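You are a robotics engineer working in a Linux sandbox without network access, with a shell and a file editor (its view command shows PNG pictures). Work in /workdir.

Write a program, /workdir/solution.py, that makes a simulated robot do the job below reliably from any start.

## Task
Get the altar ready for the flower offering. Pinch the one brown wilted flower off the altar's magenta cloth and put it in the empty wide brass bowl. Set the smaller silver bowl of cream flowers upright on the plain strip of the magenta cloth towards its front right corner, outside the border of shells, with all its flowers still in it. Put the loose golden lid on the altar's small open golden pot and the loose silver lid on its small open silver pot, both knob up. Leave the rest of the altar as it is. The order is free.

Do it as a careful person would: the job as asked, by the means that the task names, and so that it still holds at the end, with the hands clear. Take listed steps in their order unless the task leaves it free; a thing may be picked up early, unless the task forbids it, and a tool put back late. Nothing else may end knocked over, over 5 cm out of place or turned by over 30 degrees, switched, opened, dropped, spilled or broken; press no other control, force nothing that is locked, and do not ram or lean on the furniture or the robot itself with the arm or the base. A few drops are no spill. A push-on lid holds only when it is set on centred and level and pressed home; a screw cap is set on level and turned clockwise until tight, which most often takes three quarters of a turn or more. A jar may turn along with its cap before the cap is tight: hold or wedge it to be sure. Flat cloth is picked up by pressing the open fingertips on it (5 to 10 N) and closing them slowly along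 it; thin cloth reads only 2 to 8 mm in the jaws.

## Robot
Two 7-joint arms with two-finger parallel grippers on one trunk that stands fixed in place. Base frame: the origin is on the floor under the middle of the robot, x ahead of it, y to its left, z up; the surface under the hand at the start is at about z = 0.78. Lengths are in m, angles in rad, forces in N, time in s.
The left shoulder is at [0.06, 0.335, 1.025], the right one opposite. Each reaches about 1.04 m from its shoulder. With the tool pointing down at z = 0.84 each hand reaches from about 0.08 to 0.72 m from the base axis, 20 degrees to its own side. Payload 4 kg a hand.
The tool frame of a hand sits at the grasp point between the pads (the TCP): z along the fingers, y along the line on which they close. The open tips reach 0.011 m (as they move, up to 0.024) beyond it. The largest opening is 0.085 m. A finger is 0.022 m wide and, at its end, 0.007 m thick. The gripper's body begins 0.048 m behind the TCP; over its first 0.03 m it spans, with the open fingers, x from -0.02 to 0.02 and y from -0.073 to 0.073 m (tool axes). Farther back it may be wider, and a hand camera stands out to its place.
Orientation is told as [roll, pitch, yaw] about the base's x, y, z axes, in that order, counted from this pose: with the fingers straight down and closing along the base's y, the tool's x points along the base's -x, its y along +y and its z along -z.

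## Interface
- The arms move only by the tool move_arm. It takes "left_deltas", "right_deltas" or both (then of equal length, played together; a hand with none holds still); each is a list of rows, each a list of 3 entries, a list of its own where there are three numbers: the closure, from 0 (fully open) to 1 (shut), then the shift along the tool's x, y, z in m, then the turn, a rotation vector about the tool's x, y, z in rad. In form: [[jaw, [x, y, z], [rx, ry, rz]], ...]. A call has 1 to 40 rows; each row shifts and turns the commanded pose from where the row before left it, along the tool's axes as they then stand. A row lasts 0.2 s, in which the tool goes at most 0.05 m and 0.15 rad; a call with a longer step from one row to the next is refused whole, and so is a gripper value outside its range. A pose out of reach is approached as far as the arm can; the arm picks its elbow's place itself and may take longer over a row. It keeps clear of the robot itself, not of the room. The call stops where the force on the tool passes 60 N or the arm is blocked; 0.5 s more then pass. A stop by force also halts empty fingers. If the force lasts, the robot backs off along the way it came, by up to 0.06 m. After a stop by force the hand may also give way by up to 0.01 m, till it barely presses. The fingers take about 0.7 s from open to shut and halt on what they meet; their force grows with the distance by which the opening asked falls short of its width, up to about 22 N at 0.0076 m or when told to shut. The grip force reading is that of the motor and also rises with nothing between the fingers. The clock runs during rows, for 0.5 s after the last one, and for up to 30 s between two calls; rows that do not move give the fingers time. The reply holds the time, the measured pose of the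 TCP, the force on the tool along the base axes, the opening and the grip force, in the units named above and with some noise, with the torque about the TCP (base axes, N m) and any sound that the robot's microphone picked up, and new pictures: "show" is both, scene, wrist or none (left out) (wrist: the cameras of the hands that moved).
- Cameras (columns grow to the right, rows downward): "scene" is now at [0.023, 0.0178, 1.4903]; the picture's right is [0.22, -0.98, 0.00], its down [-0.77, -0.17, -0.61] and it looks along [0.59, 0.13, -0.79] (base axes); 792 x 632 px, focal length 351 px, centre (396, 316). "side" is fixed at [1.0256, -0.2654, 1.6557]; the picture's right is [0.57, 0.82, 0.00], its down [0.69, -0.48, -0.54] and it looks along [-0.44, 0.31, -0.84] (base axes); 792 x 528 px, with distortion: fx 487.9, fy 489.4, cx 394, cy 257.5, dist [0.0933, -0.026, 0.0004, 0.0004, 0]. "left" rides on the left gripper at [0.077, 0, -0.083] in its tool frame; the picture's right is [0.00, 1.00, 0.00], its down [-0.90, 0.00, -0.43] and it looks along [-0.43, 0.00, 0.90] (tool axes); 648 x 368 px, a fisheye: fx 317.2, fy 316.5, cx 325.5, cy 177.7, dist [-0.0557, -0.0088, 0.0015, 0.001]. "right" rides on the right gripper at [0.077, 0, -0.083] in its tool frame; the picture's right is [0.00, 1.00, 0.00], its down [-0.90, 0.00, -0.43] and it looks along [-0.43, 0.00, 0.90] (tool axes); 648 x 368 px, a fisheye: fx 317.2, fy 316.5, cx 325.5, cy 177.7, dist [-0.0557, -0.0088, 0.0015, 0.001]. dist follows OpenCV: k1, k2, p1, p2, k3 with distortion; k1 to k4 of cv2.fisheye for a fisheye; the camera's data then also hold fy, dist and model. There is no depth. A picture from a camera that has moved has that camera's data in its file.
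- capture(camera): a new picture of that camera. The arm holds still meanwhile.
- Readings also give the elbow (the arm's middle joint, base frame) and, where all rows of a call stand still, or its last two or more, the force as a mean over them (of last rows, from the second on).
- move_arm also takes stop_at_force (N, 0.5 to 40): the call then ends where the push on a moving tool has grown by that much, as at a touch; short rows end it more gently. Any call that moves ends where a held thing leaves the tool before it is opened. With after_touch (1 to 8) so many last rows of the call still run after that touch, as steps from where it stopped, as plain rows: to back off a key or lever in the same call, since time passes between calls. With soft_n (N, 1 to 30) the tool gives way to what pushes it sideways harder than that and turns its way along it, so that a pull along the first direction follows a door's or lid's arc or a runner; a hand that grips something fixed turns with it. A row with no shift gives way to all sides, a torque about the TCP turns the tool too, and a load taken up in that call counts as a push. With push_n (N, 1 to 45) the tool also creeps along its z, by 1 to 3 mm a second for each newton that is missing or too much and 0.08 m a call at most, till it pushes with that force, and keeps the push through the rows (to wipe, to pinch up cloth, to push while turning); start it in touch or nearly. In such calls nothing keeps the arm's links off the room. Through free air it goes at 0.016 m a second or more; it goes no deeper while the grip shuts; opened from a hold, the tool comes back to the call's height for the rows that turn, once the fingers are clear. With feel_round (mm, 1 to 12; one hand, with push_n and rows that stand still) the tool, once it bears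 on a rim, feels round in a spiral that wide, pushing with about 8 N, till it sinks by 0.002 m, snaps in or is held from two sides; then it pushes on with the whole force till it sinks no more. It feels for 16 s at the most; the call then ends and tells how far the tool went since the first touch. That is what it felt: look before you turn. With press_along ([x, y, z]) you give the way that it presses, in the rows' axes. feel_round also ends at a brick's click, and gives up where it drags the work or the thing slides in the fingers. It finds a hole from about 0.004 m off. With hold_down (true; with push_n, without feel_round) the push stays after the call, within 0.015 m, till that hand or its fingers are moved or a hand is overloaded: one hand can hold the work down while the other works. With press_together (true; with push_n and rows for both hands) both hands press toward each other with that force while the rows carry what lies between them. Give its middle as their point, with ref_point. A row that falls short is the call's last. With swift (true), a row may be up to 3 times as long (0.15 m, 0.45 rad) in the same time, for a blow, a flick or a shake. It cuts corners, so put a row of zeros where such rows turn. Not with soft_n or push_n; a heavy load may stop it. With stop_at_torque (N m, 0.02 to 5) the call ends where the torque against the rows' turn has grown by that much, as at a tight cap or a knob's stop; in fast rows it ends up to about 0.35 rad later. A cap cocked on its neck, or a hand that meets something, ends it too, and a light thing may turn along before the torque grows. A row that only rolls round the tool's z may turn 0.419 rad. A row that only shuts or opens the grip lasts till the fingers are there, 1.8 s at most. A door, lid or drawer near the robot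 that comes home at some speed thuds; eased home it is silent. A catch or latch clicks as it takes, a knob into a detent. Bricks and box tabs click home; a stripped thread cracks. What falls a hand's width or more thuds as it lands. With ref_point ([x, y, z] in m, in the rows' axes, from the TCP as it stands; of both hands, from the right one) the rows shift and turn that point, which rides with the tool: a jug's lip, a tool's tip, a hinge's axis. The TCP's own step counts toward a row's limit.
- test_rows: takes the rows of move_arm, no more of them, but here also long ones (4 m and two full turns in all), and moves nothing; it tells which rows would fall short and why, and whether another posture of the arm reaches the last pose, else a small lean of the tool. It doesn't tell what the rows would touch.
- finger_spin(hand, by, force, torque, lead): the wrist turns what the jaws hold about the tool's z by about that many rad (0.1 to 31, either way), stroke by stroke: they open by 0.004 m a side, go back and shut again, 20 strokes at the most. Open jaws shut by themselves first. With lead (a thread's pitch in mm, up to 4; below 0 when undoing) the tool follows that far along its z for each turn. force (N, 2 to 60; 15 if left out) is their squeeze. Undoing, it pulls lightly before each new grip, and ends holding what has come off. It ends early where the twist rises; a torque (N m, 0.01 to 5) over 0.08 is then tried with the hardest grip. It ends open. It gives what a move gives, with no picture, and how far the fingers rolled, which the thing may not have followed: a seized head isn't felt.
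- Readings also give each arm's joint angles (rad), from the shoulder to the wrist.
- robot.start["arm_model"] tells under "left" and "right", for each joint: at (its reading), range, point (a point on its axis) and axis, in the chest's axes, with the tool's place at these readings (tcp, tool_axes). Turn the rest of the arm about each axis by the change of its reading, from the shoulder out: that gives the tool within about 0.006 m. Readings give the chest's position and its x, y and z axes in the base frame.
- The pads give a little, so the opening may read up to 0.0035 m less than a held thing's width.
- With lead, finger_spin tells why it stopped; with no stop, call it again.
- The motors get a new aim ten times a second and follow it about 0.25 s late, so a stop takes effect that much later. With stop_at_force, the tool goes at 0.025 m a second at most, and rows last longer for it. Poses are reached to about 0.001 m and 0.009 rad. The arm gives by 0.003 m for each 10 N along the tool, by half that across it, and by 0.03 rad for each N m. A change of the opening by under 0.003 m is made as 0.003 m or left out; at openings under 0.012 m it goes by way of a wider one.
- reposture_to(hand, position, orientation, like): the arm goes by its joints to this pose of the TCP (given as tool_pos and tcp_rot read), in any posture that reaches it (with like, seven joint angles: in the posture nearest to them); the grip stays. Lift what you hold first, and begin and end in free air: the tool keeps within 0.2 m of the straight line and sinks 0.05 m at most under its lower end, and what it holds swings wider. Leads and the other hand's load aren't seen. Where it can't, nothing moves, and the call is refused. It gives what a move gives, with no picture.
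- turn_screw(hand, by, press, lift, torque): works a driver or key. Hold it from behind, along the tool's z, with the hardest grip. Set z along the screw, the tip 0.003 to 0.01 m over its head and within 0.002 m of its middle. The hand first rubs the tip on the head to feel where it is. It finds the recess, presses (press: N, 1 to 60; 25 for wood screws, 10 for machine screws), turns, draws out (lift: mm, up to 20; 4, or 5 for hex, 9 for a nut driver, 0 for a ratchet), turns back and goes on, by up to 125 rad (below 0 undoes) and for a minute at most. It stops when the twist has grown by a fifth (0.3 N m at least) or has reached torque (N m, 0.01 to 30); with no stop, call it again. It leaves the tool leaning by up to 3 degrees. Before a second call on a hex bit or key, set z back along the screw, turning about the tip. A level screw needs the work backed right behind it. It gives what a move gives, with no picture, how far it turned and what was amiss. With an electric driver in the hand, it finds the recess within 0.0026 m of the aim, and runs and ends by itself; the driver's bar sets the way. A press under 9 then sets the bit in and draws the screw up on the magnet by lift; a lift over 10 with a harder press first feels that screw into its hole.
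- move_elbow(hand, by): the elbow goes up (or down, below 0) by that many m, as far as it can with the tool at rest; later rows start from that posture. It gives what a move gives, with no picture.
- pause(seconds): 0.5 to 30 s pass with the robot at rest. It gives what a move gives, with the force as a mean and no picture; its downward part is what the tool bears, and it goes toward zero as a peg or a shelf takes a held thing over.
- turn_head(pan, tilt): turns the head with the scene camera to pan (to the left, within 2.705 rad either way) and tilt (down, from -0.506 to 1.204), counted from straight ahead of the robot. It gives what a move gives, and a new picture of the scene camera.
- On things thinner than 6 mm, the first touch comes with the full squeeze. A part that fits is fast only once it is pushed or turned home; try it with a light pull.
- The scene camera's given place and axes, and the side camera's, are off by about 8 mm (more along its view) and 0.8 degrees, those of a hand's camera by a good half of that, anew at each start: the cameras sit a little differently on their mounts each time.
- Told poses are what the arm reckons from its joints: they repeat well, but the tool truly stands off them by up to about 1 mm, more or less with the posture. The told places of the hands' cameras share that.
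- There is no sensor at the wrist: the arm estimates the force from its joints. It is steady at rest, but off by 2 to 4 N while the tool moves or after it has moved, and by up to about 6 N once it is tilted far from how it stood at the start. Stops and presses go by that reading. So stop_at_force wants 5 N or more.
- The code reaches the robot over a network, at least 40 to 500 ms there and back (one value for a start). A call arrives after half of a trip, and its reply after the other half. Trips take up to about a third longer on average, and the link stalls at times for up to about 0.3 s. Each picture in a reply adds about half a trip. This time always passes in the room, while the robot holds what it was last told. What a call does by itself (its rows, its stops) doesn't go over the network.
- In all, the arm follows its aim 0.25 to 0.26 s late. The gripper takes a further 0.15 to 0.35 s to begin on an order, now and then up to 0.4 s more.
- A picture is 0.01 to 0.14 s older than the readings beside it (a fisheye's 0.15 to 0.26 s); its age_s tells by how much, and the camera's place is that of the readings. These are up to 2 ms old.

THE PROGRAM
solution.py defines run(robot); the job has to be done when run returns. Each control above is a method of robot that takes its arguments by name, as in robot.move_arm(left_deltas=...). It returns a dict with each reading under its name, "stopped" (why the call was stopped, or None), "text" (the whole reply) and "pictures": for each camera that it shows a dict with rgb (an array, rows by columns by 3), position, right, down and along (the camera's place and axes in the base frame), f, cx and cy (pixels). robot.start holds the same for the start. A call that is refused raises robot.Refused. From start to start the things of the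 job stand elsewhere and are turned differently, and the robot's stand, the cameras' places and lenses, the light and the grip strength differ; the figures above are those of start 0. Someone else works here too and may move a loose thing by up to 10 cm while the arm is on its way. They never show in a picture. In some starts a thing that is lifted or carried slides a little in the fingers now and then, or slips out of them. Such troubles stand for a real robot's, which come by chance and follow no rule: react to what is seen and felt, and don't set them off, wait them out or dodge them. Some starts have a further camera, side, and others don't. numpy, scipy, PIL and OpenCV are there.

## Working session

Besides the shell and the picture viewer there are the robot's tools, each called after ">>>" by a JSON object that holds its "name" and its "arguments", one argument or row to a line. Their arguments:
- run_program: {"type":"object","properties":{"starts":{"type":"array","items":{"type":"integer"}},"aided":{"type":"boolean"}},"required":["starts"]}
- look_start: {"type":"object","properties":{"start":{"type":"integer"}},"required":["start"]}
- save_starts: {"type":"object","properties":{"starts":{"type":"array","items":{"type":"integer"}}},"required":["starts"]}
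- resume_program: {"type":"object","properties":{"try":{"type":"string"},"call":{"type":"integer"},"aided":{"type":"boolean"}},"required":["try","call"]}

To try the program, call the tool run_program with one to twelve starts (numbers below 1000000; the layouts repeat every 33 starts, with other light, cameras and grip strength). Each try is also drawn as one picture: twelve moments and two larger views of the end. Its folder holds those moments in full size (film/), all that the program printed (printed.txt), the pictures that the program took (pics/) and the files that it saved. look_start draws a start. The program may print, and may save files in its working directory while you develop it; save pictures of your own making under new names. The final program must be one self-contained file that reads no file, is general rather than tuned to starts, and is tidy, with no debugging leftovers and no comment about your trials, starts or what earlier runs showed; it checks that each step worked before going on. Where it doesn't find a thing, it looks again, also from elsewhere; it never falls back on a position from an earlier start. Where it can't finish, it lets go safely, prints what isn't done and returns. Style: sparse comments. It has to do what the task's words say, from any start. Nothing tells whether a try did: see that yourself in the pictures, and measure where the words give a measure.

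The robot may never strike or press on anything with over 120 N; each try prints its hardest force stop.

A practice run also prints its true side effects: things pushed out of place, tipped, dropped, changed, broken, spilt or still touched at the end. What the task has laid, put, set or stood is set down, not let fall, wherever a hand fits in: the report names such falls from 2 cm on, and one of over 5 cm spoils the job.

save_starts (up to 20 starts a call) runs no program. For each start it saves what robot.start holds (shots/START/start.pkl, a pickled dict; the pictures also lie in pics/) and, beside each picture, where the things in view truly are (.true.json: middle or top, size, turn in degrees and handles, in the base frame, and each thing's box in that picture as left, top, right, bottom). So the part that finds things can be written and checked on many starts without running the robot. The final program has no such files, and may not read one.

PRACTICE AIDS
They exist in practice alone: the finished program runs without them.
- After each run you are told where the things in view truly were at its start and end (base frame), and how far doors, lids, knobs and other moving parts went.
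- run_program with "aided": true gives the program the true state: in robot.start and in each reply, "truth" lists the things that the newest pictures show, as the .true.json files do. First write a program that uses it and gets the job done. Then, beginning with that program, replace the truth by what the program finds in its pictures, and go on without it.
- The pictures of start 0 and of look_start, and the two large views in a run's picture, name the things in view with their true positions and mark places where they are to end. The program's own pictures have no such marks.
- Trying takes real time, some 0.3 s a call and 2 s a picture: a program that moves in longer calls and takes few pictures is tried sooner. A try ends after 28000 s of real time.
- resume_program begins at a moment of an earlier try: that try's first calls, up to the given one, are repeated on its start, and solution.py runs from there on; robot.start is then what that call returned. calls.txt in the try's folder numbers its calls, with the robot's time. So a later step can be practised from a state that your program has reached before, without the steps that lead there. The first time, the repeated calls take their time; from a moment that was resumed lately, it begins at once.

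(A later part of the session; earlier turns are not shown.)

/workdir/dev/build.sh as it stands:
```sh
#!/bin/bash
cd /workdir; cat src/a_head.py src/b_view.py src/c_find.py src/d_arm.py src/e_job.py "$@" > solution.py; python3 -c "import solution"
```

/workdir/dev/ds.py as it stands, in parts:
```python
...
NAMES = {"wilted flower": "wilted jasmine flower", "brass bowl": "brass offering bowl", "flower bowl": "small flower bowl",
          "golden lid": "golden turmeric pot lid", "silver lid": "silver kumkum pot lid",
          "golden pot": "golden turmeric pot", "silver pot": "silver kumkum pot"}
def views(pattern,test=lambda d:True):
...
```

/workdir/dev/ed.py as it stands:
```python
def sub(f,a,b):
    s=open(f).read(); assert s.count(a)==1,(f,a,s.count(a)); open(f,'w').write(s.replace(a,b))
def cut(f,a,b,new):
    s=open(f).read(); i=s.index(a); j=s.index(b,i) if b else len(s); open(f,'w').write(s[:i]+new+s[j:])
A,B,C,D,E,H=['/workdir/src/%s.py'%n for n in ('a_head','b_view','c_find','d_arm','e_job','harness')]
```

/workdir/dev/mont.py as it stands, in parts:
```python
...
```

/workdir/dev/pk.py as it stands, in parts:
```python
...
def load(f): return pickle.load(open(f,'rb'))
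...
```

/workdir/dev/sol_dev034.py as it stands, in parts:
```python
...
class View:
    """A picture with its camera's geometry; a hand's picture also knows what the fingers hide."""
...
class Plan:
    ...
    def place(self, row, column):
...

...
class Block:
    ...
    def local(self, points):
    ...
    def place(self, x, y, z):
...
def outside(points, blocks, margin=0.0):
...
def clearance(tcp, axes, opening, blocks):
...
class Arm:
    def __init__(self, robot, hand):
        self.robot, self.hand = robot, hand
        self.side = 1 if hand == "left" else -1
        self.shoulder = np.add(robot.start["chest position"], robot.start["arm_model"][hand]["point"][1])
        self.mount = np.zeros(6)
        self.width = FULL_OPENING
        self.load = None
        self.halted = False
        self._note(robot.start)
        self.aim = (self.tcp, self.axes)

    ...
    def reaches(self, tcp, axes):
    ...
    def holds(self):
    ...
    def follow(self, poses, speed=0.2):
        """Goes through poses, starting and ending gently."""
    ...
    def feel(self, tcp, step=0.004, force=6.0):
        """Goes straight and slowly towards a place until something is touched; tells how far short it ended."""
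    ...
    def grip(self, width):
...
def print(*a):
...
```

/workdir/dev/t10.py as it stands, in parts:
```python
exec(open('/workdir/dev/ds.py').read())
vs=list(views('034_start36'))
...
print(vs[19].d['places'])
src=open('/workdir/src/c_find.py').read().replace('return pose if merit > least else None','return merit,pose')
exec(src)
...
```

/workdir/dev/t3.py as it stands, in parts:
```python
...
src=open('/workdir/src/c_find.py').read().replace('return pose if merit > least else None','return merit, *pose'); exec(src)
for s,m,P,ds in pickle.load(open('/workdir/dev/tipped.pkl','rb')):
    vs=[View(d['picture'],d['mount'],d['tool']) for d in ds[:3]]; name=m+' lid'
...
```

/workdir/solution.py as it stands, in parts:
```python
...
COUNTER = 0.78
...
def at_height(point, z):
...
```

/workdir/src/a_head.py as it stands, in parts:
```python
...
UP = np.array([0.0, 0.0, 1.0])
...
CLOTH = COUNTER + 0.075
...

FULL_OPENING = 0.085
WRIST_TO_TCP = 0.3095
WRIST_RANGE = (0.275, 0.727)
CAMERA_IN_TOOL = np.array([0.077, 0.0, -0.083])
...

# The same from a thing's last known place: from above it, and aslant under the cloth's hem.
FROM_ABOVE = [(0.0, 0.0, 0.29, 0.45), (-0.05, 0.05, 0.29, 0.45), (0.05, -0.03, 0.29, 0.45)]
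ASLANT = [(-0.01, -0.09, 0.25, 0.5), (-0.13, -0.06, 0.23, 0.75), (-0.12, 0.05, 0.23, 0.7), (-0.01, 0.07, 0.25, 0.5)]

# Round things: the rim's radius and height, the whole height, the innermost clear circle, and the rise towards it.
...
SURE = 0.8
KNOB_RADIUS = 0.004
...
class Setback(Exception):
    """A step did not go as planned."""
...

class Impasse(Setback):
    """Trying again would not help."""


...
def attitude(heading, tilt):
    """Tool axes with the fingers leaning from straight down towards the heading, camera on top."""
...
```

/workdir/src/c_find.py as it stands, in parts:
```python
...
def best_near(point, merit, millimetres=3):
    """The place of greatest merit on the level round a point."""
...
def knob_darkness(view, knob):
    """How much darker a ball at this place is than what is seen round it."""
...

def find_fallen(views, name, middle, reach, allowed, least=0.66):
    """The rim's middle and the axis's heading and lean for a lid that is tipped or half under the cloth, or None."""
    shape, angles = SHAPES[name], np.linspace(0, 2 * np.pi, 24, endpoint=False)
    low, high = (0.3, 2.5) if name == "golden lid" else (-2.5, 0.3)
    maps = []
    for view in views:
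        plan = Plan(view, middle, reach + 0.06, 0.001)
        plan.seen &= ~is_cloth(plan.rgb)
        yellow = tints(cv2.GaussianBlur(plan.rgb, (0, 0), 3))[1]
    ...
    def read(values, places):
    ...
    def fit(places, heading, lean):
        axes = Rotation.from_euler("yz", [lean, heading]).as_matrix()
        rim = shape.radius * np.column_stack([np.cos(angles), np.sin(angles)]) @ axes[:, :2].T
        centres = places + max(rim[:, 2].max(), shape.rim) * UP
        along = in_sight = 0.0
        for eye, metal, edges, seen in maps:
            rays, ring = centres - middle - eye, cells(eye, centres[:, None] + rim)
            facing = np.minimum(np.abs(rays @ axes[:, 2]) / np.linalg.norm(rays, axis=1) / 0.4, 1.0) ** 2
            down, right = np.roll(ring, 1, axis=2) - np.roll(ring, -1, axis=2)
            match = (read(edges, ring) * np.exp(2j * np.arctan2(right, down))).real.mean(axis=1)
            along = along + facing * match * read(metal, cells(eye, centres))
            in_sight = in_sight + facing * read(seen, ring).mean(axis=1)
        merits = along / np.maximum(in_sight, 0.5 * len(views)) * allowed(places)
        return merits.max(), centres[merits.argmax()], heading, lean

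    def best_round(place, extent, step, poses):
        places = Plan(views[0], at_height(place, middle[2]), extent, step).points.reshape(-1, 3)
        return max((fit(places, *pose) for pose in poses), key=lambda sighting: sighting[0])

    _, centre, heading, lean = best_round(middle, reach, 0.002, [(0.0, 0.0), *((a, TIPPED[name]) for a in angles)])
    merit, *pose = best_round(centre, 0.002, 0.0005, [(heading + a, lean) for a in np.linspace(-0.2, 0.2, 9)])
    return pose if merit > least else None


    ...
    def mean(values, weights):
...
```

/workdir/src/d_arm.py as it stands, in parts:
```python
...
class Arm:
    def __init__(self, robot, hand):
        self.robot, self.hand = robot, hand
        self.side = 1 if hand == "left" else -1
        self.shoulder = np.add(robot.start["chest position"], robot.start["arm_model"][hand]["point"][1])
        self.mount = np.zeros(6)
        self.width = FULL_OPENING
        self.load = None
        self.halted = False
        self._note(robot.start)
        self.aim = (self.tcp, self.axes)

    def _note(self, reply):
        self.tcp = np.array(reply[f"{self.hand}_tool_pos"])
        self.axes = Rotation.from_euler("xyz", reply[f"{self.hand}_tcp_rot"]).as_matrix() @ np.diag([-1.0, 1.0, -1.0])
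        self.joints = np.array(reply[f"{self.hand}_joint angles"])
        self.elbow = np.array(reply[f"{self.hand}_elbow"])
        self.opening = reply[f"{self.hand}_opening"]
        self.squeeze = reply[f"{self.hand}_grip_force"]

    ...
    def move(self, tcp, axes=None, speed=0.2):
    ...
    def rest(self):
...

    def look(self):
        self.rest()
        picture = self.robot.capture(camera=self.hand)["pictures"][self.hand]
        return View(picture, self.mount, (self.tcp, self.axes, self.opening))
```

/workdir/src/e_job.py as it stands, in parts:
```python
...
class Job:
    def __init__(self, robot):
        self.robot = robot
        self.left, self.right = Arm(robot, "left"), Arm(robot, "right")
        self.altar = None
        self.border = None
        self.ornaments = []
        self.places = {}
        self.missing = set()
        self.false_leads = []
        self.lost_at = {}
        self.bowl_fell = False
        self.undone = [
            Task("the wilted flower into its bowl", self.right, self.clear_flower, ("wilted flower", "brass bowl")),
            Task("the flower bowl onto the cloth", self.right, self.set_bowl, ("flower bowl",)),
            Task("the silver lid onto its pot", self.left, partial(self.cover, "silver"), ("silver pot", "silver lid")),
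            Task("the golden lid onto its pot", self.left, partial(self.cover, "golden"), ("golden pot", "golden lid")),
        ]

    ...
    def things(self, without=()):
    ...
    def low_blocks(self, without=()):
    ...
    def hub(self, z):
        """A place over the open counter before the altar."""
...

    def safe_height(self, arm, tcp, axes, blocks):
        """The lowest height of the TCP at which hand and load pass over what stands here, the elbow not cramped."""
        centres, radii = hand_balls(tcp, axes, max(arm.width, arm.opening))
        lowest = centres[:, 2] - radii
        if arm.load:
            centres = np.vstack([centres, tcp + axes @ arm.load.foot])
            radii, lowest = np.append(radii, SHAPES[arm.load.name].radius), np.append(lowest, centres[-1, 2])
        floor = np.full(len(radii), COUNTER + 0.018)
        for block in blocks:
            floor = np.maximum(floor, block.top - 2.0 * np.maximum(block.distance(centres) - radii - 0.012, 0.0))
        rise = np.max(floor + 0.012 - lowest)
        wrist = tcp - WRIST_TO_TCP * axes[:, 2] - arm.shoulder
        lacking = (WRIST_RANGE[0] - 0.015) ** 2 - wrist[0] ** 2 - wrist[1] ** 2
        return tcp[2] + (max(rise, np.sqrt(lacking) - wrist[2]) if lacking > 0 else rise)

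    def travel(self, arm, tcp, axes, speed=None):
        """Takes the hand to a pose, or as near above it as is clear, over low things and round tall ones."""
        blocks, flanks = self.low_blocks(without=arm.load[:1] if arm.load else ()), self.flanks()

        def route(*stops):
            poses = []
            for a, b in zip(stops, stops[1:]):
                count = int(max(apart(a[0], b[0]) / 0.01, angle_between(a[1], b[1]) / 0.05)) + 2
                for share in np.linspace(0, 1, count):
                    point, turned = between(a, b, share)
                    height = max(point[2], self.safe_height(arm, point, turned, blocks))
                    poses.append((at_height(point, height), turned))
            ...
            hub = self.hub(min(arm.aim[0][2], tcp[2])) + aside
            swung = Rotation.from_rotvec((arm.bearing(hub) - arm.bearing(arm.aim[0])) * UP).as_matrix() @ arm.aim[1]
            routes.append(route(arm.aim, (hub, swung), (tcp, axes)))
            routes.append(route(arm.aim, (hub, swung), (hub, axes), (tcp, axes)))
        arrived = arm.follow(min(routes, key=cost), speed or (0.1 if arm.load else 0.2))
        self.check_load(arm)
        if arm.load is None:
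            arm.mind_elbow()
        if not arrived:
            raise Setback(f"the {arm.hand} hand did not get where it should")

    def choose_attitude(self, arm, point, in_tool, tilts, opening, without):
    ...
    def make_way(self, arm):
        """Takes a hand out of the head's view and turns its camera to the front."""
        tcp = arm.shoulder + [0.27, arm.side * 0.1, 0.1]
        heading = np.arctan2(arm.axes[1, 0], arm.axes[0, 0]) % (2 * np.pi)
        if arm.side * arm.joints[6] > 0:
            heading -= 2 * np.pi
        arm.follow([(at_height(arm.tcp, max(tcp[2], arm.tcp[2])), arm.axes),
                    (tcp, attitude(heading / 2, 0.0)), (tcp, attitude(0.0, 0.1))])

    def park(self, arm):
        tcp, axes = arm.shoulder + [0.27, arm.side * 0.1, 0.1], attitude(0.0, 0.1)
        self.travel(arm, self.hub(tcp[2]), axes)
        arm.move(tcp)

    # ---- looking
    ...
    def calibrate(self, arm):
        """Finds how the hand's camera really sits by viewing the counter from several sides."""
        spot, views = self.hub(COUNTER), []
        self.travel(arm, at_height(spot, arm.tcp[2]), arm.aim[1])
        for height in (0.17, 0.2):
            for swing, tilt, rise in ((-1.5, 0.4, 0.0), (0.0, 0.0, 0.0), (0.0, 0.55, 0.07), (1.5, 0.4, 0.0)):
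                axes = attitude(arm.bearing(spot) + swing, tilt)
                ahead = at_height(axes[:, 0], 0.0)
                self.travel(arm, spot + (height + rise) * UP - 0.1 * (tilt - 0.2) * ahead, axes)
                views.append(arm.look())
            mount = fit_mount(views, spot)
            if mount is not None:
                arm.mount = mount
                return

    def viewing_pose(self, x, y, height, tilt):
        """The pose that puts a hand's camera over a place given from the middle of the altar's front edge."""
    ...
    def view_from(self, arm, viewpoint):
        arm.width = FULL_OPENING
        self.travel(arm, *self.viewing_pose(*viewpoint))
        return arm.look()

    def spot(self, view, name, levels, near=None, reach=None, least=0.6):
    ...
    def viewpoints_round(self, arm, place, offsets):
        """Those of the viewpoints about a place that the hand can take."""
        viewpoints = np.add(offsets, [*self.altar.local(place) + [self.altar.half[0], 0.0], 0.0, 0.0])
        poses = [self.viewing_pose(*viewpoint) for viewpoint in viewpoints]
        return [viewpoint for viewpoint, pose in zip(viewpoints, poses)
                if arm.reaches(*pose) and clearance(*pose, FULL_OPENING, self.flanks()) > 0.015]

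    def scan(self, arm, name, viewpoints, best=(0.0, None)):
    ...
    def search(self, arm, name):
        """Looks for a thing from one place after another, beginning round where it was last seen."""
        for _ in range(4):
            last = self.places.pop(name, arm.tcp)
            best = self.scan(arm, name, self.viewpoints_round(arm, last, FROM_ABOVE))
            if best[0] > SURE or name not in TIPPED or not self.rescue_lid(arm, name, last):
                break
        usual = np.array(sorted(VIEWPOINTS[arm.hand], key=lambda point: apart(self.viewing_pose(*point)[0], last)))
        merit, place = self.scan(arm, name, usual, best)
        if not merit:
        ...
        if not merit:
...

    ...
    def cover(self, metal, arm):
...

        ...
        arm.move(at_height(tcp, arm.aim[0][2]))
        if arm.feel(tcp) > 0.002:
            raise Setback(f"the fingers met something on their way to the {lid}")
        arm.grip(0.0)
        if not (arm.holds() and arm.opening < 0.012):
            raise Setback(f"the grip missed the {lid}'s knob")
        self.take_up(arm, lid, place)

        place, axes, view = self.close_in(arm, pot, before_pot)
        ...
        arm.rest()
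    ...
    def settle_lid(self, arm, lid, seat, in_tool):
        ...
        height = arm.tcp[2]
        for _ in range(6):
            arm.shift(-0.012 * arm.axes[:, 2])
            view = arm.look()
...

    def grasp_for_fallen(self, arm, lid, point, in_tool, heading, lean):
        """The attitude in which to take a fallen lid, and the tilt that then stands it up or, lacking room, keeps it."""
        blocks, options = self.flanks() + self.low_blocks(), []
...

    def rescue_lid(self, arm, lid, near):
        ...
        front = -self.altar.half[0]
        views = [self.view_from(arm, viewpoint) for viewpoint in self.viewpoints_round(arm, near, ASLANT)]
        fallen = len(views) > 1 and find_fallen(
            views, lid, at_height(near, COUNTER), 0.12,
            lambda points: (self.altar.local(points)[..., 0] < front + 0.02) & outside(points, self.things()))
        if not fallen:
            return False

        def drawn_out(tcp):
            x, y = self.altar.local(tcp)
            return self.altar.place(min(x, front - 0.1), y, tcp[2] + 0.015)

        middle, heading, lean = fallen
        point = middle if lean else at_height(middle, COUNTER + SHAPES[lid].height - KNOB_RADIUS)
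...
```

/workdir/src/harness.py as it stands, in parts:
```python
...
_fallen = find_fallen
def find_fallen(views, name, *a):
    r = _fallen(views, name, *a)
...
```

View /tmp/a.png

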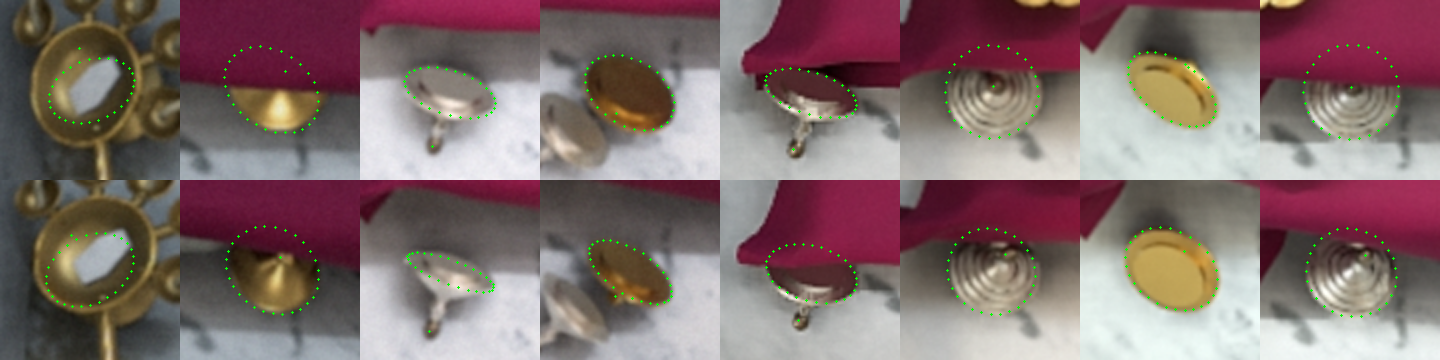

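View /workdir/start0/pics/000_scene.png

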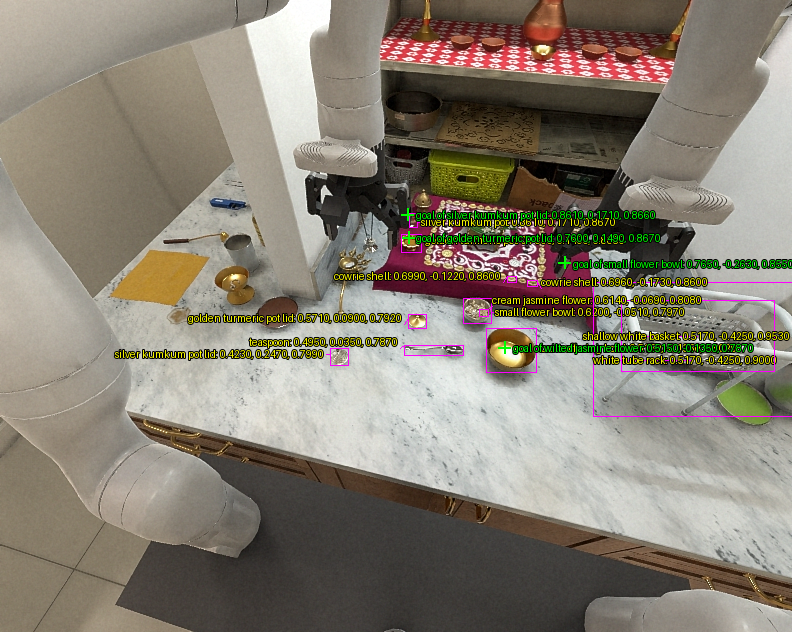

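```bash
cd /workdir && cat > dev/lg2.sh <<'E'
#!/bin/bash
# usage: lg2.sh run pattern count : compact log from the first match on
awk -v p="$2" '$0~p{f=1} f' /workdir/runs/$1/log.txt | sed -e 's/stopped in row \([0-9]*\) ([a-z]* hand): the force on the tool changed.*/TOUCH \1/' -e 's/ jasmine//;s/ turmeric//;s/ kumkum//;s/follow<//;s/, / /g;s/<attempt//;s/<carry_out//' -e 's/[a-z]* hand out of reach approached as far as the arm can/SHORT/' | grep -v "VIEW\|S .* None$" | cut -c1-210 | head -$3
E
chmod +x dev/lg2.sh; dev/lg2.sh 034_start38 "F golden" 52 | sed 's/ F \[[^]]*\]//'; dev/lg2.sh 034_start39 "F silver" 20 | sed 's/ F \[[^]]*\]//'
```

```text
     F golden lid 3 (array([0.6466 0.1934 0.7968]) array([5.86 2.27])) ([0.651 0.19 0.791] 130 [0.762 0.819])
306 568.3 travel<rescue_lid l 12 [0.6176 0.1858 0.8645] w 0.0623 g 0.0 q [-2.7 -0.9 -2.7 1.0 -0.2 1.4 0.8] 
307 571.1 feel<rescue_lid<search l 10 [0.6526 0.1852 0.8487] w 0.0623 g 0.1 q [-2.7 -1.1 -2.5 0.8 -0.4 1.5 0.9] 
308 573.9 feel<rescue_lid<search l 10 [0.6483 0.1922 0.8095] w 0.0623 g 0.2 q [-2.6 -1.1 -2.5 0.9 -0.4 1.4 0.9] 
309 576.0 grip<rescue_lid<search l 3 [0.6485 0.1918 0.8105] w 0.0297 g 20.7 q [-2.6 -1.1 -2.5 0.9 -0.4 1.4 0.9] 
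      T golden pot lid [0.653 0.193 0.791] 135 [0.763 0.82]
310 578.0 rescue_lid<search l 6 [0.6187 0.1919 0.8251] w 0.0297 g 20.8 q [-2.6 -1.0 -2.5 1.1 -0.4 1.3 1.0] 
      T golden pot lid [0.623 0.193 0.806] 135 [0.777 0.834]
311 580.7 travel<rescue_lid l 9 [0.5505 0.1242 0.8348] w 0.0297 g 21.3 q [-2.4 -1.0 -2.4 1.2 -0.6 1.4 0.4] 
      T golden pot lid [0.554 0.128 0.816] 135 [0.787 0.844]
312 582.2 move<set_down l 3 [0.5502 0.124 0.8345] w 0.0297 g 20.8 q [-2.4 -1.0 -2.4 1.2 -0.6 1.4 0.4] 
      T golden pot lid [0.553 0.128 0.815] 135 [0.787 0.844]
313 584.0 feel<set_down<rescue_lid l 5 [0.5502 0.1241 0.8172] w 0.0297 g 20.5 q [-2.4 -1.0 -2.4 1.2 -0.6 1.3 0.4] 
      T golden pot lid [0.553 0.128 0.798] 135 [0.769 0.827]
314 587.0 feel<set_down<rescue_lid l 17 [0.5504 0.124 0.8107] w 0.0297 g 21.1 q [-2.4 -1.0 -2.4 1.2 -0.6 1.3 0.4] TOUCH 11
      T golden pot lid [0.554 0.127 0.791] 135 [0.763 0.82]
318 593.2 grip<release<rescue_lid l 3 [0.5505 0.124 0.8107] w 0.0703 g 0.2 q [-2.4 -1.0 -2.4 1.2 -0.6 1.3 0.4] 
      T golden pot lid [0.553 0.127 0.791] 130 [0.762 0.819]
319 595.1 move<shift l 5 [0.5502 0.1242 0.8606] w 0.0707 g 0.1 q [-2.4 -0.9 -2.4 1.2 -0.6 1.4 0.4] 
320 597.5 travel<view_from l 8 [0.5147 0.1251 0.9622] w 0.0851 g 0.2 q [-1.8 -0.5 -2.0 1.9 -0.6 0.7 0.1] 
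321 600.1 mind_elbow<travel<view_from l 0 [0.5148 0.1244 0.9617] w 0.0851 g 0.1 q [-2.3 -0.3 -2.7 1.9 0.1 0.5 -0.5] SHORT: row 1
324 604.0 travel<view_from l 4 [0.4655 0.1748 0.9619] w 0.0851 g 0.0 q [-2.2 -0.2 -2.6 2.1 0.1 0.5 -0.5] 
327 608.2 travel<view_from l 6 [0.5649 0.0947 0.962] w 0.0851 g 0.1 q [-2.3 -0.5 -2.7 1.7 -0.0 0.6 -0.4] 
330 612.3 travel<view_from l 5 [0.5088 0.0346 0.9205] w 0.0851 g 0.0 q [-2.0 -0.5 -2.5 1.8 0.0 0.5 -0.7] 
333 615.9 travel<view_from l 5 [0.4239 0.0644 0.8985] w 0.0851 g 0.0 q [-1.4 -0.6 -2.1 2.3 0.1 0.0 -1.0] SHORT: row 5 (row 5: the arm would meet the robot's body; short by 0.007 m and 0.017 ra
334 620.7 mind_elbow<travel<view_from l 0 [0.4243 0.064 0.8984] w 0.0851 g 0.1 q [-1.9 -0.4 -2.8 2.3 1.6 0.4 -2.4] SHORT: row 1
PRINT the left hand did not get where it should
336 623.5 grip<let_go l 3 [0.4242 0.0639 0.8984] w 0.0851 g 0.0 q [-1.9 -0.4 -2.8 2.3 1.6 0.4 -2.4] 
337 625.4 move<shift l 5 [0.4038 0.0637 0.9498] w 0.0851 g 0.1 q [-1.8 -0.3 -2.7 2.2 1.2 0.5 -2.0] 
338 627.6 travel<view_from l 5 [0.3706 0.0635 0.9621] w 0.0851 g 0.0 q [-2.0 -0.2 -2.8 2.1 0.5 0.6 -1.2] 
     S golden lid 0.91 [0.5563 0.1256 0.78  ] err [ 3.3 -1.4]
341 632.4 travel<close_in l 8 [0.5394 0.1347 0.863] w 0.0504 g 0.0 q [-2.8 -0.5 -3.1 1.9 -0.1 0.5 0.2] 
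344 636.7 move<shift l 8 [0.5228 0.1407 0.9807] w 0.0504 g 0.1 q [-2.4 -0.4 -2.6 1.7 -0.3 0.8 0.3] 
PRINT the golden lid is not where it was
348 641.7 grip<let_go l 3 [0.5225 0.1406 0.9802] w 0.0651 g 0.0 q [-2.4 -0.4 -2.6 1.7 -0.3 0.8 0.3] 
349 643.6 travel<view_from l 5 [0.5233 0.1269 0.9623] w 0.0851 g 0.1 q [-2.1 -0.4 -2.3 1.9 -0.3 0.6 -0.2] 
352 647.5 travel<view_from l 4 [0.4729 0.1755 0.9615] w 0.0851 g 0.1 q [-1.9 -0.3 -2.2 2.1 -0.2 0.5 -0.2] 
355 651.7 travel<view_from l 6 [0.5734 0.0952 0.9621] w 0.0851 g 0.0 q [-2.1 -0.5 -2.4 1.7 -0.3 0.7 -0.2] 
358 655.7 travel<view_from l 5 [0.5181 0.0364 0.9206] w 0.0851 g 0.1 q [-1.9 -0.6 -2.3 1.8 -0.3 0.5 -0.4] 
359 658.3 mind_elbow<travel<view_from l 0 [0.5176 0.0363 0.9206] w 0.0851 g 0.1 q [-2.3 -0.5 -2.9 1.8 0.4 0.5 -1.0] SHORT: row 1
362 662.0 travel<view_from l 5 [0.4276 0.067 0.8976] w 0.0851 g 0.1 q [-1.4 -0.6 -2.1 2.3 0.6 0.0 -1.5] 
363 666.2 mind_elbow<travel<view_from l 0 [0.4273 0.0667 0.8971] w 0.0851 g 0.0 q [-1.9 -0.4 -2.8 2.3 1.7 0.4 -2.5] SHORT: row 1
366 671.0 travel<view_from l 7 [0.5192 0.196 0.9205] w 0.0851 g 0.0 q [-2.8 -0.3 -3.1 2.1 0.5 0.3 -0.8] 
     F golden lid 3 (array([0.5498 0.1226 0.7968]) array([0.89 2.27])) ([0.553 0.127 0.791] 130 [0.762 0.819])
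369 678.8 travel<rescue_lid l 11 [0.5742 0.1402 0.8566] w 0.0623 g 0.1 q [-2.9 -1.1 -2.7 0.9 -0.7 1.8 -0.5] 
370 680.4 feel<rescue_lid<search l 4 [0.5739 0.1393 0.8413] w 0.0623 g 0.1 q [-2.8 -1.1 -2.6 0.9 -0.8 1.8 -0.5] 
371 683.2 feel<rescue_lid<search l 10 [0.5557 0.1265 0.8089] w 0.0623 g 0.0 q [-2.8 -1.2 -2.6 1.0 -0.8 1.7 -0.4] 
372 685.4 grip<rescue_lid<search l 3 [0.5557 0.1267 0.8088] w 0.043 g 21.0 q [-2.8 -1.2 -2.6 1.0 -0.8 1.7 -0.4] 
373 687.0 rescue_lid<search l 4 [0.5558 0.1269 0.8245] w 0.043 g 20.8 q [-2.8 -1.1 -2.5 1.0 -0.8 1.7 -0.4] 
      T golden pot lid [0.553 0.127 0.806] 130 [0.778 0.835]
374 692.2 travel<rescue_lid l 18 [0.541 0.1337 0.829] w 0.043 g 20.9 q [-2.7 -1.0 -2.4 2.2 -2.1 1.5 2.7] 
      T golden pot lid [0.553 0.12 0.827] 41 [0.801 0.854]
     F silver lid 3 (array([0.6677 0.184  0.784 ]) array([-0.15  0.  ])) ([0.668 0.183 0.799] 0 [0.78 0.819])
85 153.0 travel<rescue_lid l 5 [0.5671 0.2001 0.8682] w 0.0304 g 0.0 q [0.0 0.5 -0.1 2.3 0.3 -0.5 -0.0] 
86 157.1 feel<rescue_lid<search l 17 [0.6315 0.2006 0.8523] w 0.0304 g 0.1 q [-0.0 0.7 -0.2 2.1 0.4 -0.4 -0.1] 
87 159.8 feel<rescue_lid<search l 10 [0.658 0.189 0.8241] w 0.0304 g 0.0 q [0.0 0.8 -0.1 2.0 0.3 -0.4 -0.1] 
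88 161.4 grip<rescue_lid<search l 3 [0.6579 0.1889 0.8245] w 0.0072 g 25.4 q [0.0 0.8 -0.1 2.0 0.3 -0.4 -0.1] 
      T silver pot lid [0.668 0.184 0.8] 0 [0.78 0.819]
89 164.5 rescue_lid<search l 12 [0.5661 0.1894 0.8396] w 0.0072 g 26.2 q [0.1 0.6 -0.1 2.3 0.2 -0.6 -0.0] 
      T silver pot lid [0.577 0.185 0.815] 0 [0.795 0.834]
90 167.8 travel<rescue_lid l 11 [0.488 0.2347 0.8709] w 0.0072 g 25.4 q [1.1 0.6 0.5 2.3 -1.5 -0.4 0.4] 
      T silver pot lid [0.498 0.24 0.846] 1 [0.826 0.866]
91 169.1 move<set_down l 3 [0.4881 0.2356 0.8707] w 0.0072 g 25.4 q [1.1 0.6 0.5 2.3 -1.5 -0.4 0.4] 
      T silver pot lid [0.498 0.241 0.846] 1 [0.826 0.866]
92 171.7 feel<set_down<rescue_lid l 10 [0.4877 0.2347 0.8326] w 0.0072 g 25.3 q [1.0 0.7 0.5 2.3 -1.2 -0.5 0.1] 
      T silver pot lid [0.498 0.24 0.807] 0 [0.788 0.827]
93 174.8 feel<set_down<rescue_lid l 17 [0.4878 0.235 0.8244] w 0.0072 g 25.7 q [1.0 0.7 0.4 2.3 -1.2 -0.5 0.0] TOUCH 12
      T silver pot lid [0.498 0.24 0.8] 0 [0.78 0.819]
      T silver pot lid [0.498 0.241 0.8] 0 [0.78 0.819]
97 180.4 grip<release<rescue_lid l 3 [0.488 0.2351 0.8244] w 0.0701 g 0.1 q [1.0 0.7 0.4 2.3 -1.2 -0.5 0.0] 
      T silver pot lid [0.498 0.241 0.799] 0 [0.78 0.819]
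98 182.1 move<shift l 5 [0.488 0.2353 0.8742] w 0.0701 g 0.1 q [1.1 0.6 0.6 2.3 -1.5 -0.4 0.4] 
```

```bash
cd /workdir && cmp solution.py dev/sol_031.py && grep -n "between_jaws" src/c_find.py && cat > dev/t11.py <<'E'
exec(open('/workdir/dev/ds.py').read())
import itertools
src=open('/workdir/src/c_find.py').read().replace('return pose if merit > least else None','return merit,*pose')
exec(src)
for run in sorted(glob.glob('/workdir/runs/'+sys.argv[1])):
    vs=list(views(run.split('/')[-1]))
    for k,g in itertools.groupby(vs,key=lambda v:'rescue_lid' in v.d['where']):
        if not k: continue
        g=list(g)
        if len(g)<2: continue
        T={t['name']:t for v in g for t in v.d['truth']}
        c=at_height(np.mean([v.position for v in g],0)+[0.05,0,0],COUNTER)
        print(g[0].tag,len(g),np.round(c,2),'spoon',T.get('teaspoon',{}).get('centre'))
        for name in ('silver lid','golden lid'):
            t=g[-1].d['last'][NAMES[name]]
            r=find_fallen(g,name,c,0.12,lambda p:np.linalg.norm(p[...,:2]-t[0][:2],axis=-1)<0.025)
            r2=find_fallen(g,name,c,0.16,lambda p:np.linalg.norm(p[...,:2]-t[0][:2],axis=-1)>0.045)
            print('   ',name,t[:2],np.round(r[0],2),np.round(r[1],3),np.round(r[3],1),'| false',np.round(r2[0],2),np.round(r2[1],3),r2[3])
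E
python3 dev/t11.py '034*'
```

```text
179:        between_jaws = abs((place - tcp) @ axes[:, 1]) < 0.003
180:        return between_jaws * np.sum(np.sqrt(steps)) / max(len(steps), 16)
034s36v019 4 [0.65 0.12 0.78] spoon [0.495, -0.015, 0.787]
    silver lid ([0.675, 0.13, 0.799], 0) 0.63 [0.675 0.131 0.784] 0.0 | false 0.51 [0.663 0.006 0.799] 2.0
    golden lid ([0.511, 0.111, 0.792], 0) 0.13 [0.53  0.103 0.797] 2.3 | false 0.51 [0.806 0.152 0.797] 2.27
034s38v018 3 [0.68 0.17 0.78] spoon [0.545, 0.035, 0.787]
    silver lid ([0.764, 0.188, 0.799], 0) 0.43 [0.765 0.19  0.784] 0.0 | false 0.57 [0.843 0.028 0.799] 2.0
    golden lid ([0.596, 0.2, 0.792], 0) 0.98 [0.597 0.2   0.784] 0.0 | false 0.63 [0.844 0.179 0.797] 2.27
034s38v031 3 [0.83 0.09 0.78] spoon None
    silver lid ([0.764, 0.188, 0.799], 0) 0.21 [0.773 0.21  0.799] 2.0 | false 0.56 [0.928 0.049 0.799] 2.0
    golden lid ([0.596, 0.2, 0.792], 0) -0.0 [0.95  0.211 0.784] 0.0 | false 0.67 [0.834 0.18  0.797] 2.27
034s38v043 3 [0.88 0.09 0.78] spoon None
    silver lid ([0.764, 0.188, 0.799], 0) 0.27 [0.763 0.164 0.799] 2.0 | false 0.68 [0.907 0.168 0.799] 2.0
    golden lid ([0.596, 0.2, 0.792], 0) -0.0 [1.003 0.211 0.784] 0.0 | false 0.62 [ 0.922 -0.042  0.797] 2.27
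034s38v059 4 [ 0.54 -0.01  0.78] spoon [0.545, 0.035, 0.787]
    silver lid ([0.764, 0.188, 0.799], 0) 0.0 [0.657 0.112 0.784] 0.0 | false 0.66 [ 0.551 -0.011  0.784] 0.0
    golden lid ([0.596, 0.2, 0.792], 0) 0.0 [0.657 0.112 0.784] 0.0 | false 0.48 [ 0.531 -0.171  0.797] 2.27
034s38v083 3 [0.67 0.15 0.78] spoon [0.545, 0.035, 0.787]
    silver lid ([0.764, 0.188, 0.799], 0) 0.44 [0.757 0.197 0.799] 2.0 | false 0.49 [0.792 0.095 0.799] 2.0
    golden lid ([0.651, 0.19, 0.791], 130) 0.99 [0.646 0.194 0.797] 2.3 | false 0.55 [0.74  0.307 0.784] 0.0
034s38v096 3 [0.56 0.1  0.78] spoon [0.545, 0.035, 0.787]
    silver lid ([0.764, 0.188, 0.799], 0) -0.0 [0.679 0.222 0.784] 0.0 | false 0.59 [ 0.541 -0.006  0.799] 2.0
    golden lid ([0.553, 0.127, 0.791], 130) 0.99 [0.55  0.123 0.797] 2.3 | false 0.41 [ 0.716 -0.023  0.797] 2.27
034s39v019 3 [0.62 0.16 0.78] spoon [0.495, 0.035, 0.787]
    silver lid ([0.668, 0.183, 0.799], 0) 0.7 [0.668 0.184 0.784] 0.0 | false 0.44 [0.7   0.32  0.799] 2.0
    golden lid ([0.398, 0.159, 0.792], 0) 0.0 [0.739 0.283 0.784] 0.0 | false 0.7 [0.757 0.204 0.797] 2.27
```

```bash
cd /workdir && cat > dev/t12.py <<'E'
exec(open('/workdir/dev/ds.py').read())
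import itertools
src=open('/workdir/src/c_find.py').read().replace('return pose if merit > least else None','return merit,*pose')
exec(src)
name='silver lid'
def kd(g,r):
    axis=Rotation.from_euler("yz",[r[3],r[2]]).apply(UP)
    k=r[1]+0.031*axis
    f=lambda k:np.mean([knob_darkness(v,k) for v in g])
    b=best_near(k,f,4)
    return np.round([f(k),f(b)],2),np.round((b-k)*1000)
sets=[]
for s,m,P,ds in pickle.load(open('/workdir/dev/tipped.pkl','rb')):
    g=[View(d['picture'],d['mount'],d['tool']) for d in ds[:3]]
    sets.append((s,g,at_height(g[0].position,COUNTER),ds[-1]['last'][NAMES[name]],0.745 if s==38 else 0.695))
for run in sorted(glob.glob('/workdir/runs/034*')):
    vs=list(views(run.split('/')[-1]))
    for k,g in itertools.groupby(vs,key=lambda v:'rescue_lid' in v.d['where']):
        g=list(g)
        c=at_height(np.mean([v.position for v in g],0)+[0.05,0,0],COUNTER)
        if k and len(g)>1 and c[0]<0.75: sets.append((g[0].tag,g,c,g[-1].d['last'][NAMES[name]],0.73 if '38' in run else 0.69))
for s,g,c,t,lim in sets:
    r=find_fallen(g,name,c,0.12,lambda p:np.linalg.norm(p[...,:2]-t[0][:2],axis=-1)<0.025)
    r2=find_fallen(g,name,c,0.16,lambda p:(np.linalg.norm(p[...,:2]-t[0][:2],axis=-1)>0.045)&(p[...,0]<lim))
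    print(s,t[:2],np.round(r[0],2),np.round(r[3],1),*kd(g,r),'| false',np.round(r2[0],2),np.round(r2[1],3),r2[3],*kd(g,r2))
E
python3 dev/t12.py
```

```text
34 ([0.715, 0.171, 0.792], 115) 0.23 2.0 [-0.04  0.05] [-5.  4.  0.] | false 0.64 [0.695 0.319 0.799] 2.0 [0.09 0.1 ] [-1. -1.  0.]
34 ([0.715, 0.171, 0.792], 115) 0.27 0.0 [0.   0.05] [3. 1. 0.] | false 0.63 [0.693 0.317 0.799] 2.0 [-0.01  0.06] [5. 1. 0.]
36 ([0.638, 0.127, 0.792], 115) 0.74 2.0 [0.3  0.33] [ 1. -1.  0.] | false 0.97 [0.512 0.111 0.784] 0.0 [0.09 0.11] [ 0. -3.  0.]
36 ([0.617, 0.133, 0.792], 114) 0.8 2.0 [0.3  0.32] [ 1. -1.  0.] | false 0.64 [0.695 0.268 0.799] 2.0 [0.06 0.07] [ 3. -0.  0.]
38 ([0.703, 0.209, 0.792], 114) 0.8 2.0 [0.29 0.31] [ 0. -1.  0.] | false 0.73 [0.598 0.2   0.784] 0.0 [0.01 0.13] [ 2. -5.  0.]
39 ([0.675, 0.184, 0.799], 0) 0.73 0.0 [0.15 0.23] [ 1. -1.  0.] | false 0.61 [0.694 0.317 0.799] 2.0 [-0.02  0.09] [-4.  5.  0.]
40 ([0.804, 0.211, 0.896], 0) 0.2 2.0 [-0.01  0.01] [ 5. -1.  0.] | false 0.66 [0.692 0.366 0.799] 2.0 [-0.02  0.06] [5. 2. 0.]
41 ([0.677, 0.145, 0.799], 0) 0.84 0.0 [0.17 0.17] [0. 0. 0.] | false 0.48 [0.673 0.208 0.784] 0.0 [0.02 0.06] [-1. -5.  0.]
034s36v019 ([0.675, 0.13, 0.799], 0) 0.63 0.0 [-0.02  0.07] [ 5. -5.  0.] | false 0.51 [0.663 0.006 0.799] 2.0 [0.01 0.05] [-5. -1.  0.]
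034s38v018 ([0.764, 0.188, 0.799], 0) 0.43 0.0 [-0.05  0.05] [4. 5. 0.] | false 0.47 [0.711 0.1   0.799] 2.0 [-0.01  0.01] [4. 3. 0.]
034s38v059 ([0.764, 0.188, 0.799], 0) 0.0 0.0 [-0.11  0.02] [ 4. -3.  0.] | false 0.66 [ 0.551 -0.011  0.784] 0.0 [-0.01  0.08] [-3. -3.  0.]
034s38v083 ([0.764, 0.188, 0.799], 0) 0.44 2.0 [0.   0.01] [ 1. -4.  0.] | false 0.48 [0.71  0.058 0.799] 2.0 [0.01 0.02] [-3.  1.  0.]
034s38v096 ([0.764, 0.188, 0.799], 0) -0.0 0.0 [-0.01  0.  ] [-2.  5.  0.] | false 0.59 [ 0.541 -0.006  0.799] 2.0 [-0.08  0.07] [-5.  0.  0.]
034s39v019 ([0.668, 0.183, 0.799], 0) 0.7 0.0 [-0.11  0.08] [5. 5. 0.] | false 0.37 [0.581 0.275 0.799] 2.0 [0.04 0.06] [2. 1. 0.]
```

```bash
cd /workdir && python3 - <<'E'
exec(open('dev/ed.py').read())
sub(A,'''# The same from a thing's last known place: from above it, and aslant under the cloth's hem.
FROM_ABOVE = [(0.0, 0.0, 0.29, 0.45), (-0.05, 0.05, 0.29, 0.45), (0.05, -0.03, 0.29, 0.45)]
ASLANT = [(-0.01, -0.09, 0.25, 0.5), (-0.13, -0.06, 0.23, 0.75), (-0.12, 0.05, 0.23, 0.7), (-0.01, 0.07, 0.25, 0.5)]
''','''# The same from a thing's last known place: from above it, and aslant from all sides and under the cloth's hem.
FROM_ABOVE = [(0.0, 0.0, 0.29, 0.45), (-0.05, 0.05, 0.29, 0.45), (0.05, -0.03, 0.29, 0.45)]
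ASLANT = [(0.05, 0.0, 0.25, 0.3), (-0.02, -0.09, 0.25, 0.4), (-0.13, -0.06, 0.24, 0.68), (-0.12, 0.05, 0.24, 0.65),
          (-0.02, 0.07, 0.25, 0.4)]
''')
sub(A,'''FULL_OPENING = 0.085
''','''FULL_OPENING = 0.085
FINGERS_DOWN = np.diag([-1.0, 1.0, -1.0])
''')
sub(A,'''class Impasse(Setback):''','''class Stuck(Setback):
    """A hand could not follow its way."""


class Impasse(Setback):''')
sub(C,'def find_fallen(views, name, middle, reach, allowed, least=0.66):','def find_fallen(views, name, middle, reach, likelihood):')
sub(C,'merits = along / np.maximum(in_sight, 0.5 * len(views)) * allowed(places)','merits = along / np.maximum(in_sight, 1.6) * likelihood(places)')
sub(C,'''    merit, *pose = best_round(centre, 0.002, 0.0005, [(heading + a, lean) for a in np.linspace(-0.2, 0.2, 9)])
    return pose if merit > least else None
''','''    nearby = [(heading + turn, lean) for turn in np.linspace(-0.2, 0.2, 9)]
    merit, centre, heading, lean = best_round(centre, 0.002, 0.0005, nearby)
    if name == "silver lid":
        stem = Rotation.from_euler("yz", [lean, heading]).apply((shape.height - shape.rim - KNOB_RADIUS) * UP)
        merit += max(np.mean([knob_darkness(view, centre + stem) for view in views]), 0.0)
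    return (centre, heading, lean) if merit > SURE else None
''')
sub(D,'''.as_matrix() @ np.diag([-1.0, 1.0, -1.0])''','''.as_matrix() @ FINGERS_DOWN''')
sub(D,'''        self.aim = (self.tcp, self.axes)

    def _note(''','''        self.aim = (self.tcp, self.axes)
        self.at_ease = (self.tcp, self.axes, self.joints)

    def _note(''')
sub(D,'''    def look(self):''','''    def untwist(self):
        """Goes back into the arm's easy posture, in free air, when its joints have wandered towards their ends."""
        tcp, axes, joints = self.at_ease
        self.move(at_height(self.tcp, max(self.tcp[2], CLOTH + 0.17)))
        self.move(at_height(tcp, self.aim[0][2]))
        if np.linalg.norm(self.tcp - tcp) < 0.15:
            orientation = Rotation.from_matrix(axes @ FINGERS_DOWN).as_euler("xyz")
            self.robot.reposture_to(hand=self.hand, position=tcp.tolist(), orientation=orientation.tolist(),
                                    like=joints.tolist())
            self.rest()

    def look(self):''')
sub(E,'''        self.travel(arm, at_height(spot, arm.tcp[2]), arm.aim[1])
''','''        self.travel(arm, at_height(spot, arm.tcp[2]), arm.aim[1])
        arm.at_ease = (arm.tcp, arm.axes, arm.joints)
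''')
E
grep -n "def untwist" -A12 src/d_arm.py | head -3; cat runs/034_start36/calls.txt | sed -n '84,92p' | cut -c1-120
```

```text
166:    def untwist(self):
167-        """Goes back into the arm's easy posture, in free air, when its joints have wandered towards their ends."""
168-        tcp, axes, joints = self.at_ease
84 162.0 s capture
85 164.4 s move_arm
86 166.3 s move_elbow
87 167.7 s pause
88 168.0 s capture
89 174.1 s move_arm
90 175.3 s move_elbow
91 176.7 s pause
92 177.1 s capture
```

```bash
cd /workdir && python3 - <<'E'
exec(open('dev/ed.py').read())
sub(A,'''class Stuck(Setback):
    """A hand could not follow its way."""


''','')
sub(D,'''        self.at_ease = (self.tcp, self.axes, self.joints)
''','''        self.easy_joints = self.joints
''')
sub(D,'''        self.halted = False
''','''        self.halted = False
        self.twisted = False
''')
cut(D,'    def untwist(self):','    def look(self):','''    def untwist(self, tcp, axes):
        """Goes to a pose in free air and there into the easy posture, after joints have wandered to their ends."""
        self.twisted = False
        self.move(at_height(self.tcp, max(self.tcp[2], CLOTH + 0.17)))
        self.move(at_height(tcp, self.aim[0][2]))
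        if np.linalg.norm(self.tcp - tcp) < 0.18:
            orientation = Rotation.from_matrix(axes @ FINGERS_DOWN).as_euler("xyz")
            self.robot.reposture_to(hand=self.hand, position=tcp.tolist(), orientation=orientation.tolist(),
                                    like=self.easy_joints.tolist())
            self.rest()

''')
sub(E,'''        self.travel(arm, at_height(spot, arm.tcp[2]), arm.aim[1])
        arm.at_ease = (arm.tcp, arm.axes, arm.joints)
''','''        self.travel(arm, *self.high_over_hub(arm))
''')
sub(E,'''    def safe_height(''','''    def high_over_hub(self, arm):
        return self.hub(arm.shoulder[2] + 0.1), attitude(0.0, 0.1)

    def safe_height(''')
sub(E,'''        blocks, flanks = self.low_blocks(without=arm.load[:1] if arm.load else ()), self.flanks()
''','''        if arm.twisted and arm.load is None:
            arm.untwist(*self.high_over_hub(arm))
        blocks, flanks = self.low_blocks(without=arm.load[:1] if arm.load else ()), self.flanks()
''')
sub(E,'''        if not arrived:
            raise Setback(''','''        if not arrived:
            arm.twisted = True
            raise Setback(''')
sub(E,'''(tcp, attitude(0.0, 0.1))])
''','''(tcp, attitude(0.0, 0.1))])
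        arm.easy_joints = arm.joints
''')
sub(E,'''        tcp, axes = arm.shoulder + [0.27, arm.side * 0.1, 0.1], attitude(0.0, 0.1)
        self.travel(arm, self.hub(tcp[2]), axes)
        arm.move(tcp)
''','''        self.travel(arm, *self.high_over_hub(arm))
        arm.move(arm.aside)
''')
sub(E,'''        tcp = arm.shoulder + [0.27, arm.side * 0.1, 0.1]
        heading''','''        heading''')
sub(E,'''        arm.follow([(at_height(arm.tcp, max(tcp[2], arm.tcp[2])), arm.axes),
                    (tcp, attitude(heading / 2, 0.0)), (tcp, attitude(0.0, 0.1))])''','''        arm.follow([(at_height(arm.tcp, max(arm.aside[2], arm.tcp[2])), arm.axes),
                    (arm.aside, attitude(heading / 2, 0.0)), (arm.aside, attitude(0.0, 0.1))])''')
sub(D,'''        self.mount = np.zeros(6)
''','''        self.aside = self.shoulder + [0.27, self.side * 0.1, 0.1]
        self.mount = np.zeros(6)
''')
sub(E,'''        self.travel(arm, *self.viewing_pose(*viewpoint))
''','''        self.travel(arm, *self.viewing_pose(*viewpoint))
        arm.twisted = np.abs(arm.joints[[4, 6]]).max() > 2.5
''')
sub(E,'''        return [viewpoint for viewpoint, pose in zip(viewpoints, poses)
                if arm.reaches(*pose) and clearance(*pose, FULL_OPENING, self.flanks()) > 0.015]
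''','''        return [viewpoint for viewpoint, (tcp, axes) in zip(viewpoints, poses)
                if arm.reaches(tcp, axes) and clearance(tcp, axes, FULL_OPENING, self.flanks()) > 0.015
                and np.linalg.norm(tcp - WRIST_TO_TCP * axes[:, 2] - self.robot.start["chest position"]) > 0.29]
''')
sub(E,'''            last = self.places.pop(name, arm.tcp)
''','''            last = self.last_seen[name] = self.places.pop(name, self.last_seen.get(name, arm.tcp))
''')
sub(E,'''        self.lost_at = {}
''','''        self.last_seen = {}
        self.lost_at = {}
''')
sub(E,'''        if arm.feel(tcp) > 0.002:
            raise Setback(f"the fingers met something on their way to the {lid}")
        arm.grip(0.0)
        if not (arm.holds() and arm.opening < 0.012):
''','''        if arm.feel(tcp) > 0.002:
            self.missing.add(lid)
            raise Setback(f"the fingers met something on their way to the {lid}")
        arm.grip(0.0)
        if not (arm.holds() and arm.opening < 0.012):
            self.missing.add(lid)
''')
sub(E,'''"""The attitude in which to take a fallen lid, and the tilt that then stands it up or, lacking room, keeps it."""''','''"""The attitude in which to take a fallen lid, and the tilt that then stands it up, room permitting."""''')
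sub(E,'''        views = [self.view_from(arm, viewpoint) for viewpoint in self.viewpoints_round(arm, near, ASLANT)]
        fallen = len(views) > 1 and find_fallen(
            views, lid, at_height(near, COUNTER), 0.12,
            lambda points: (self.altar.local(points)[..., 0] < front + 0.02) & outside(points, self.things()))
        if not fallen:
            return False

        def drawn_out(tcp):
            x, y = self.altar.local(tcp)
            return self.altar.place(min(x, front - 0.1), y, tcp[2] + 0.015)

''','''        blocks = [block for block in self.low_blocks() if block.top < CLOTH]

        def likelihood(points):
            x = self.altar.local(points)[..., 0] - front
            return np.select([x < -0.05, x < 0.025], [1.0, 1.35]) * outside(points, blocks)

        def drawn_out(tcp):
            x, y = self.altar.local(tcp)
            return self.altar.place(min(x, front - 0.1), y, tcp[2] + 0.015)

        views = [self.view_from(arm, viewpoint) for viewpoint in self.viewpoints_round(arm, near, ASLANT)]
        fallen = views and find_fallen(views, lid, at_height(near, COUNTER), 0.12, likelihood)
        if not fallen:
            return False
''')
sub(E,'''        for _ in range(6):
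            try:''','''        for _ in range(8):
            try:''')
sub(H,'''def find_fallen(views, name, *a):''','''_untwist = Arm.untwist
def untwist(self, *a):
    print("(untwist)", np.round(self.joints, 1)); _untwist(self, *a)
Arm.untwist = untwist
def find_fallen(views, name, *a):''')
E
dev/build.sh src/harness.py src/droplid.py; awk 'length>120' src/[a-e]_*.py
```

```text
(no output)
```

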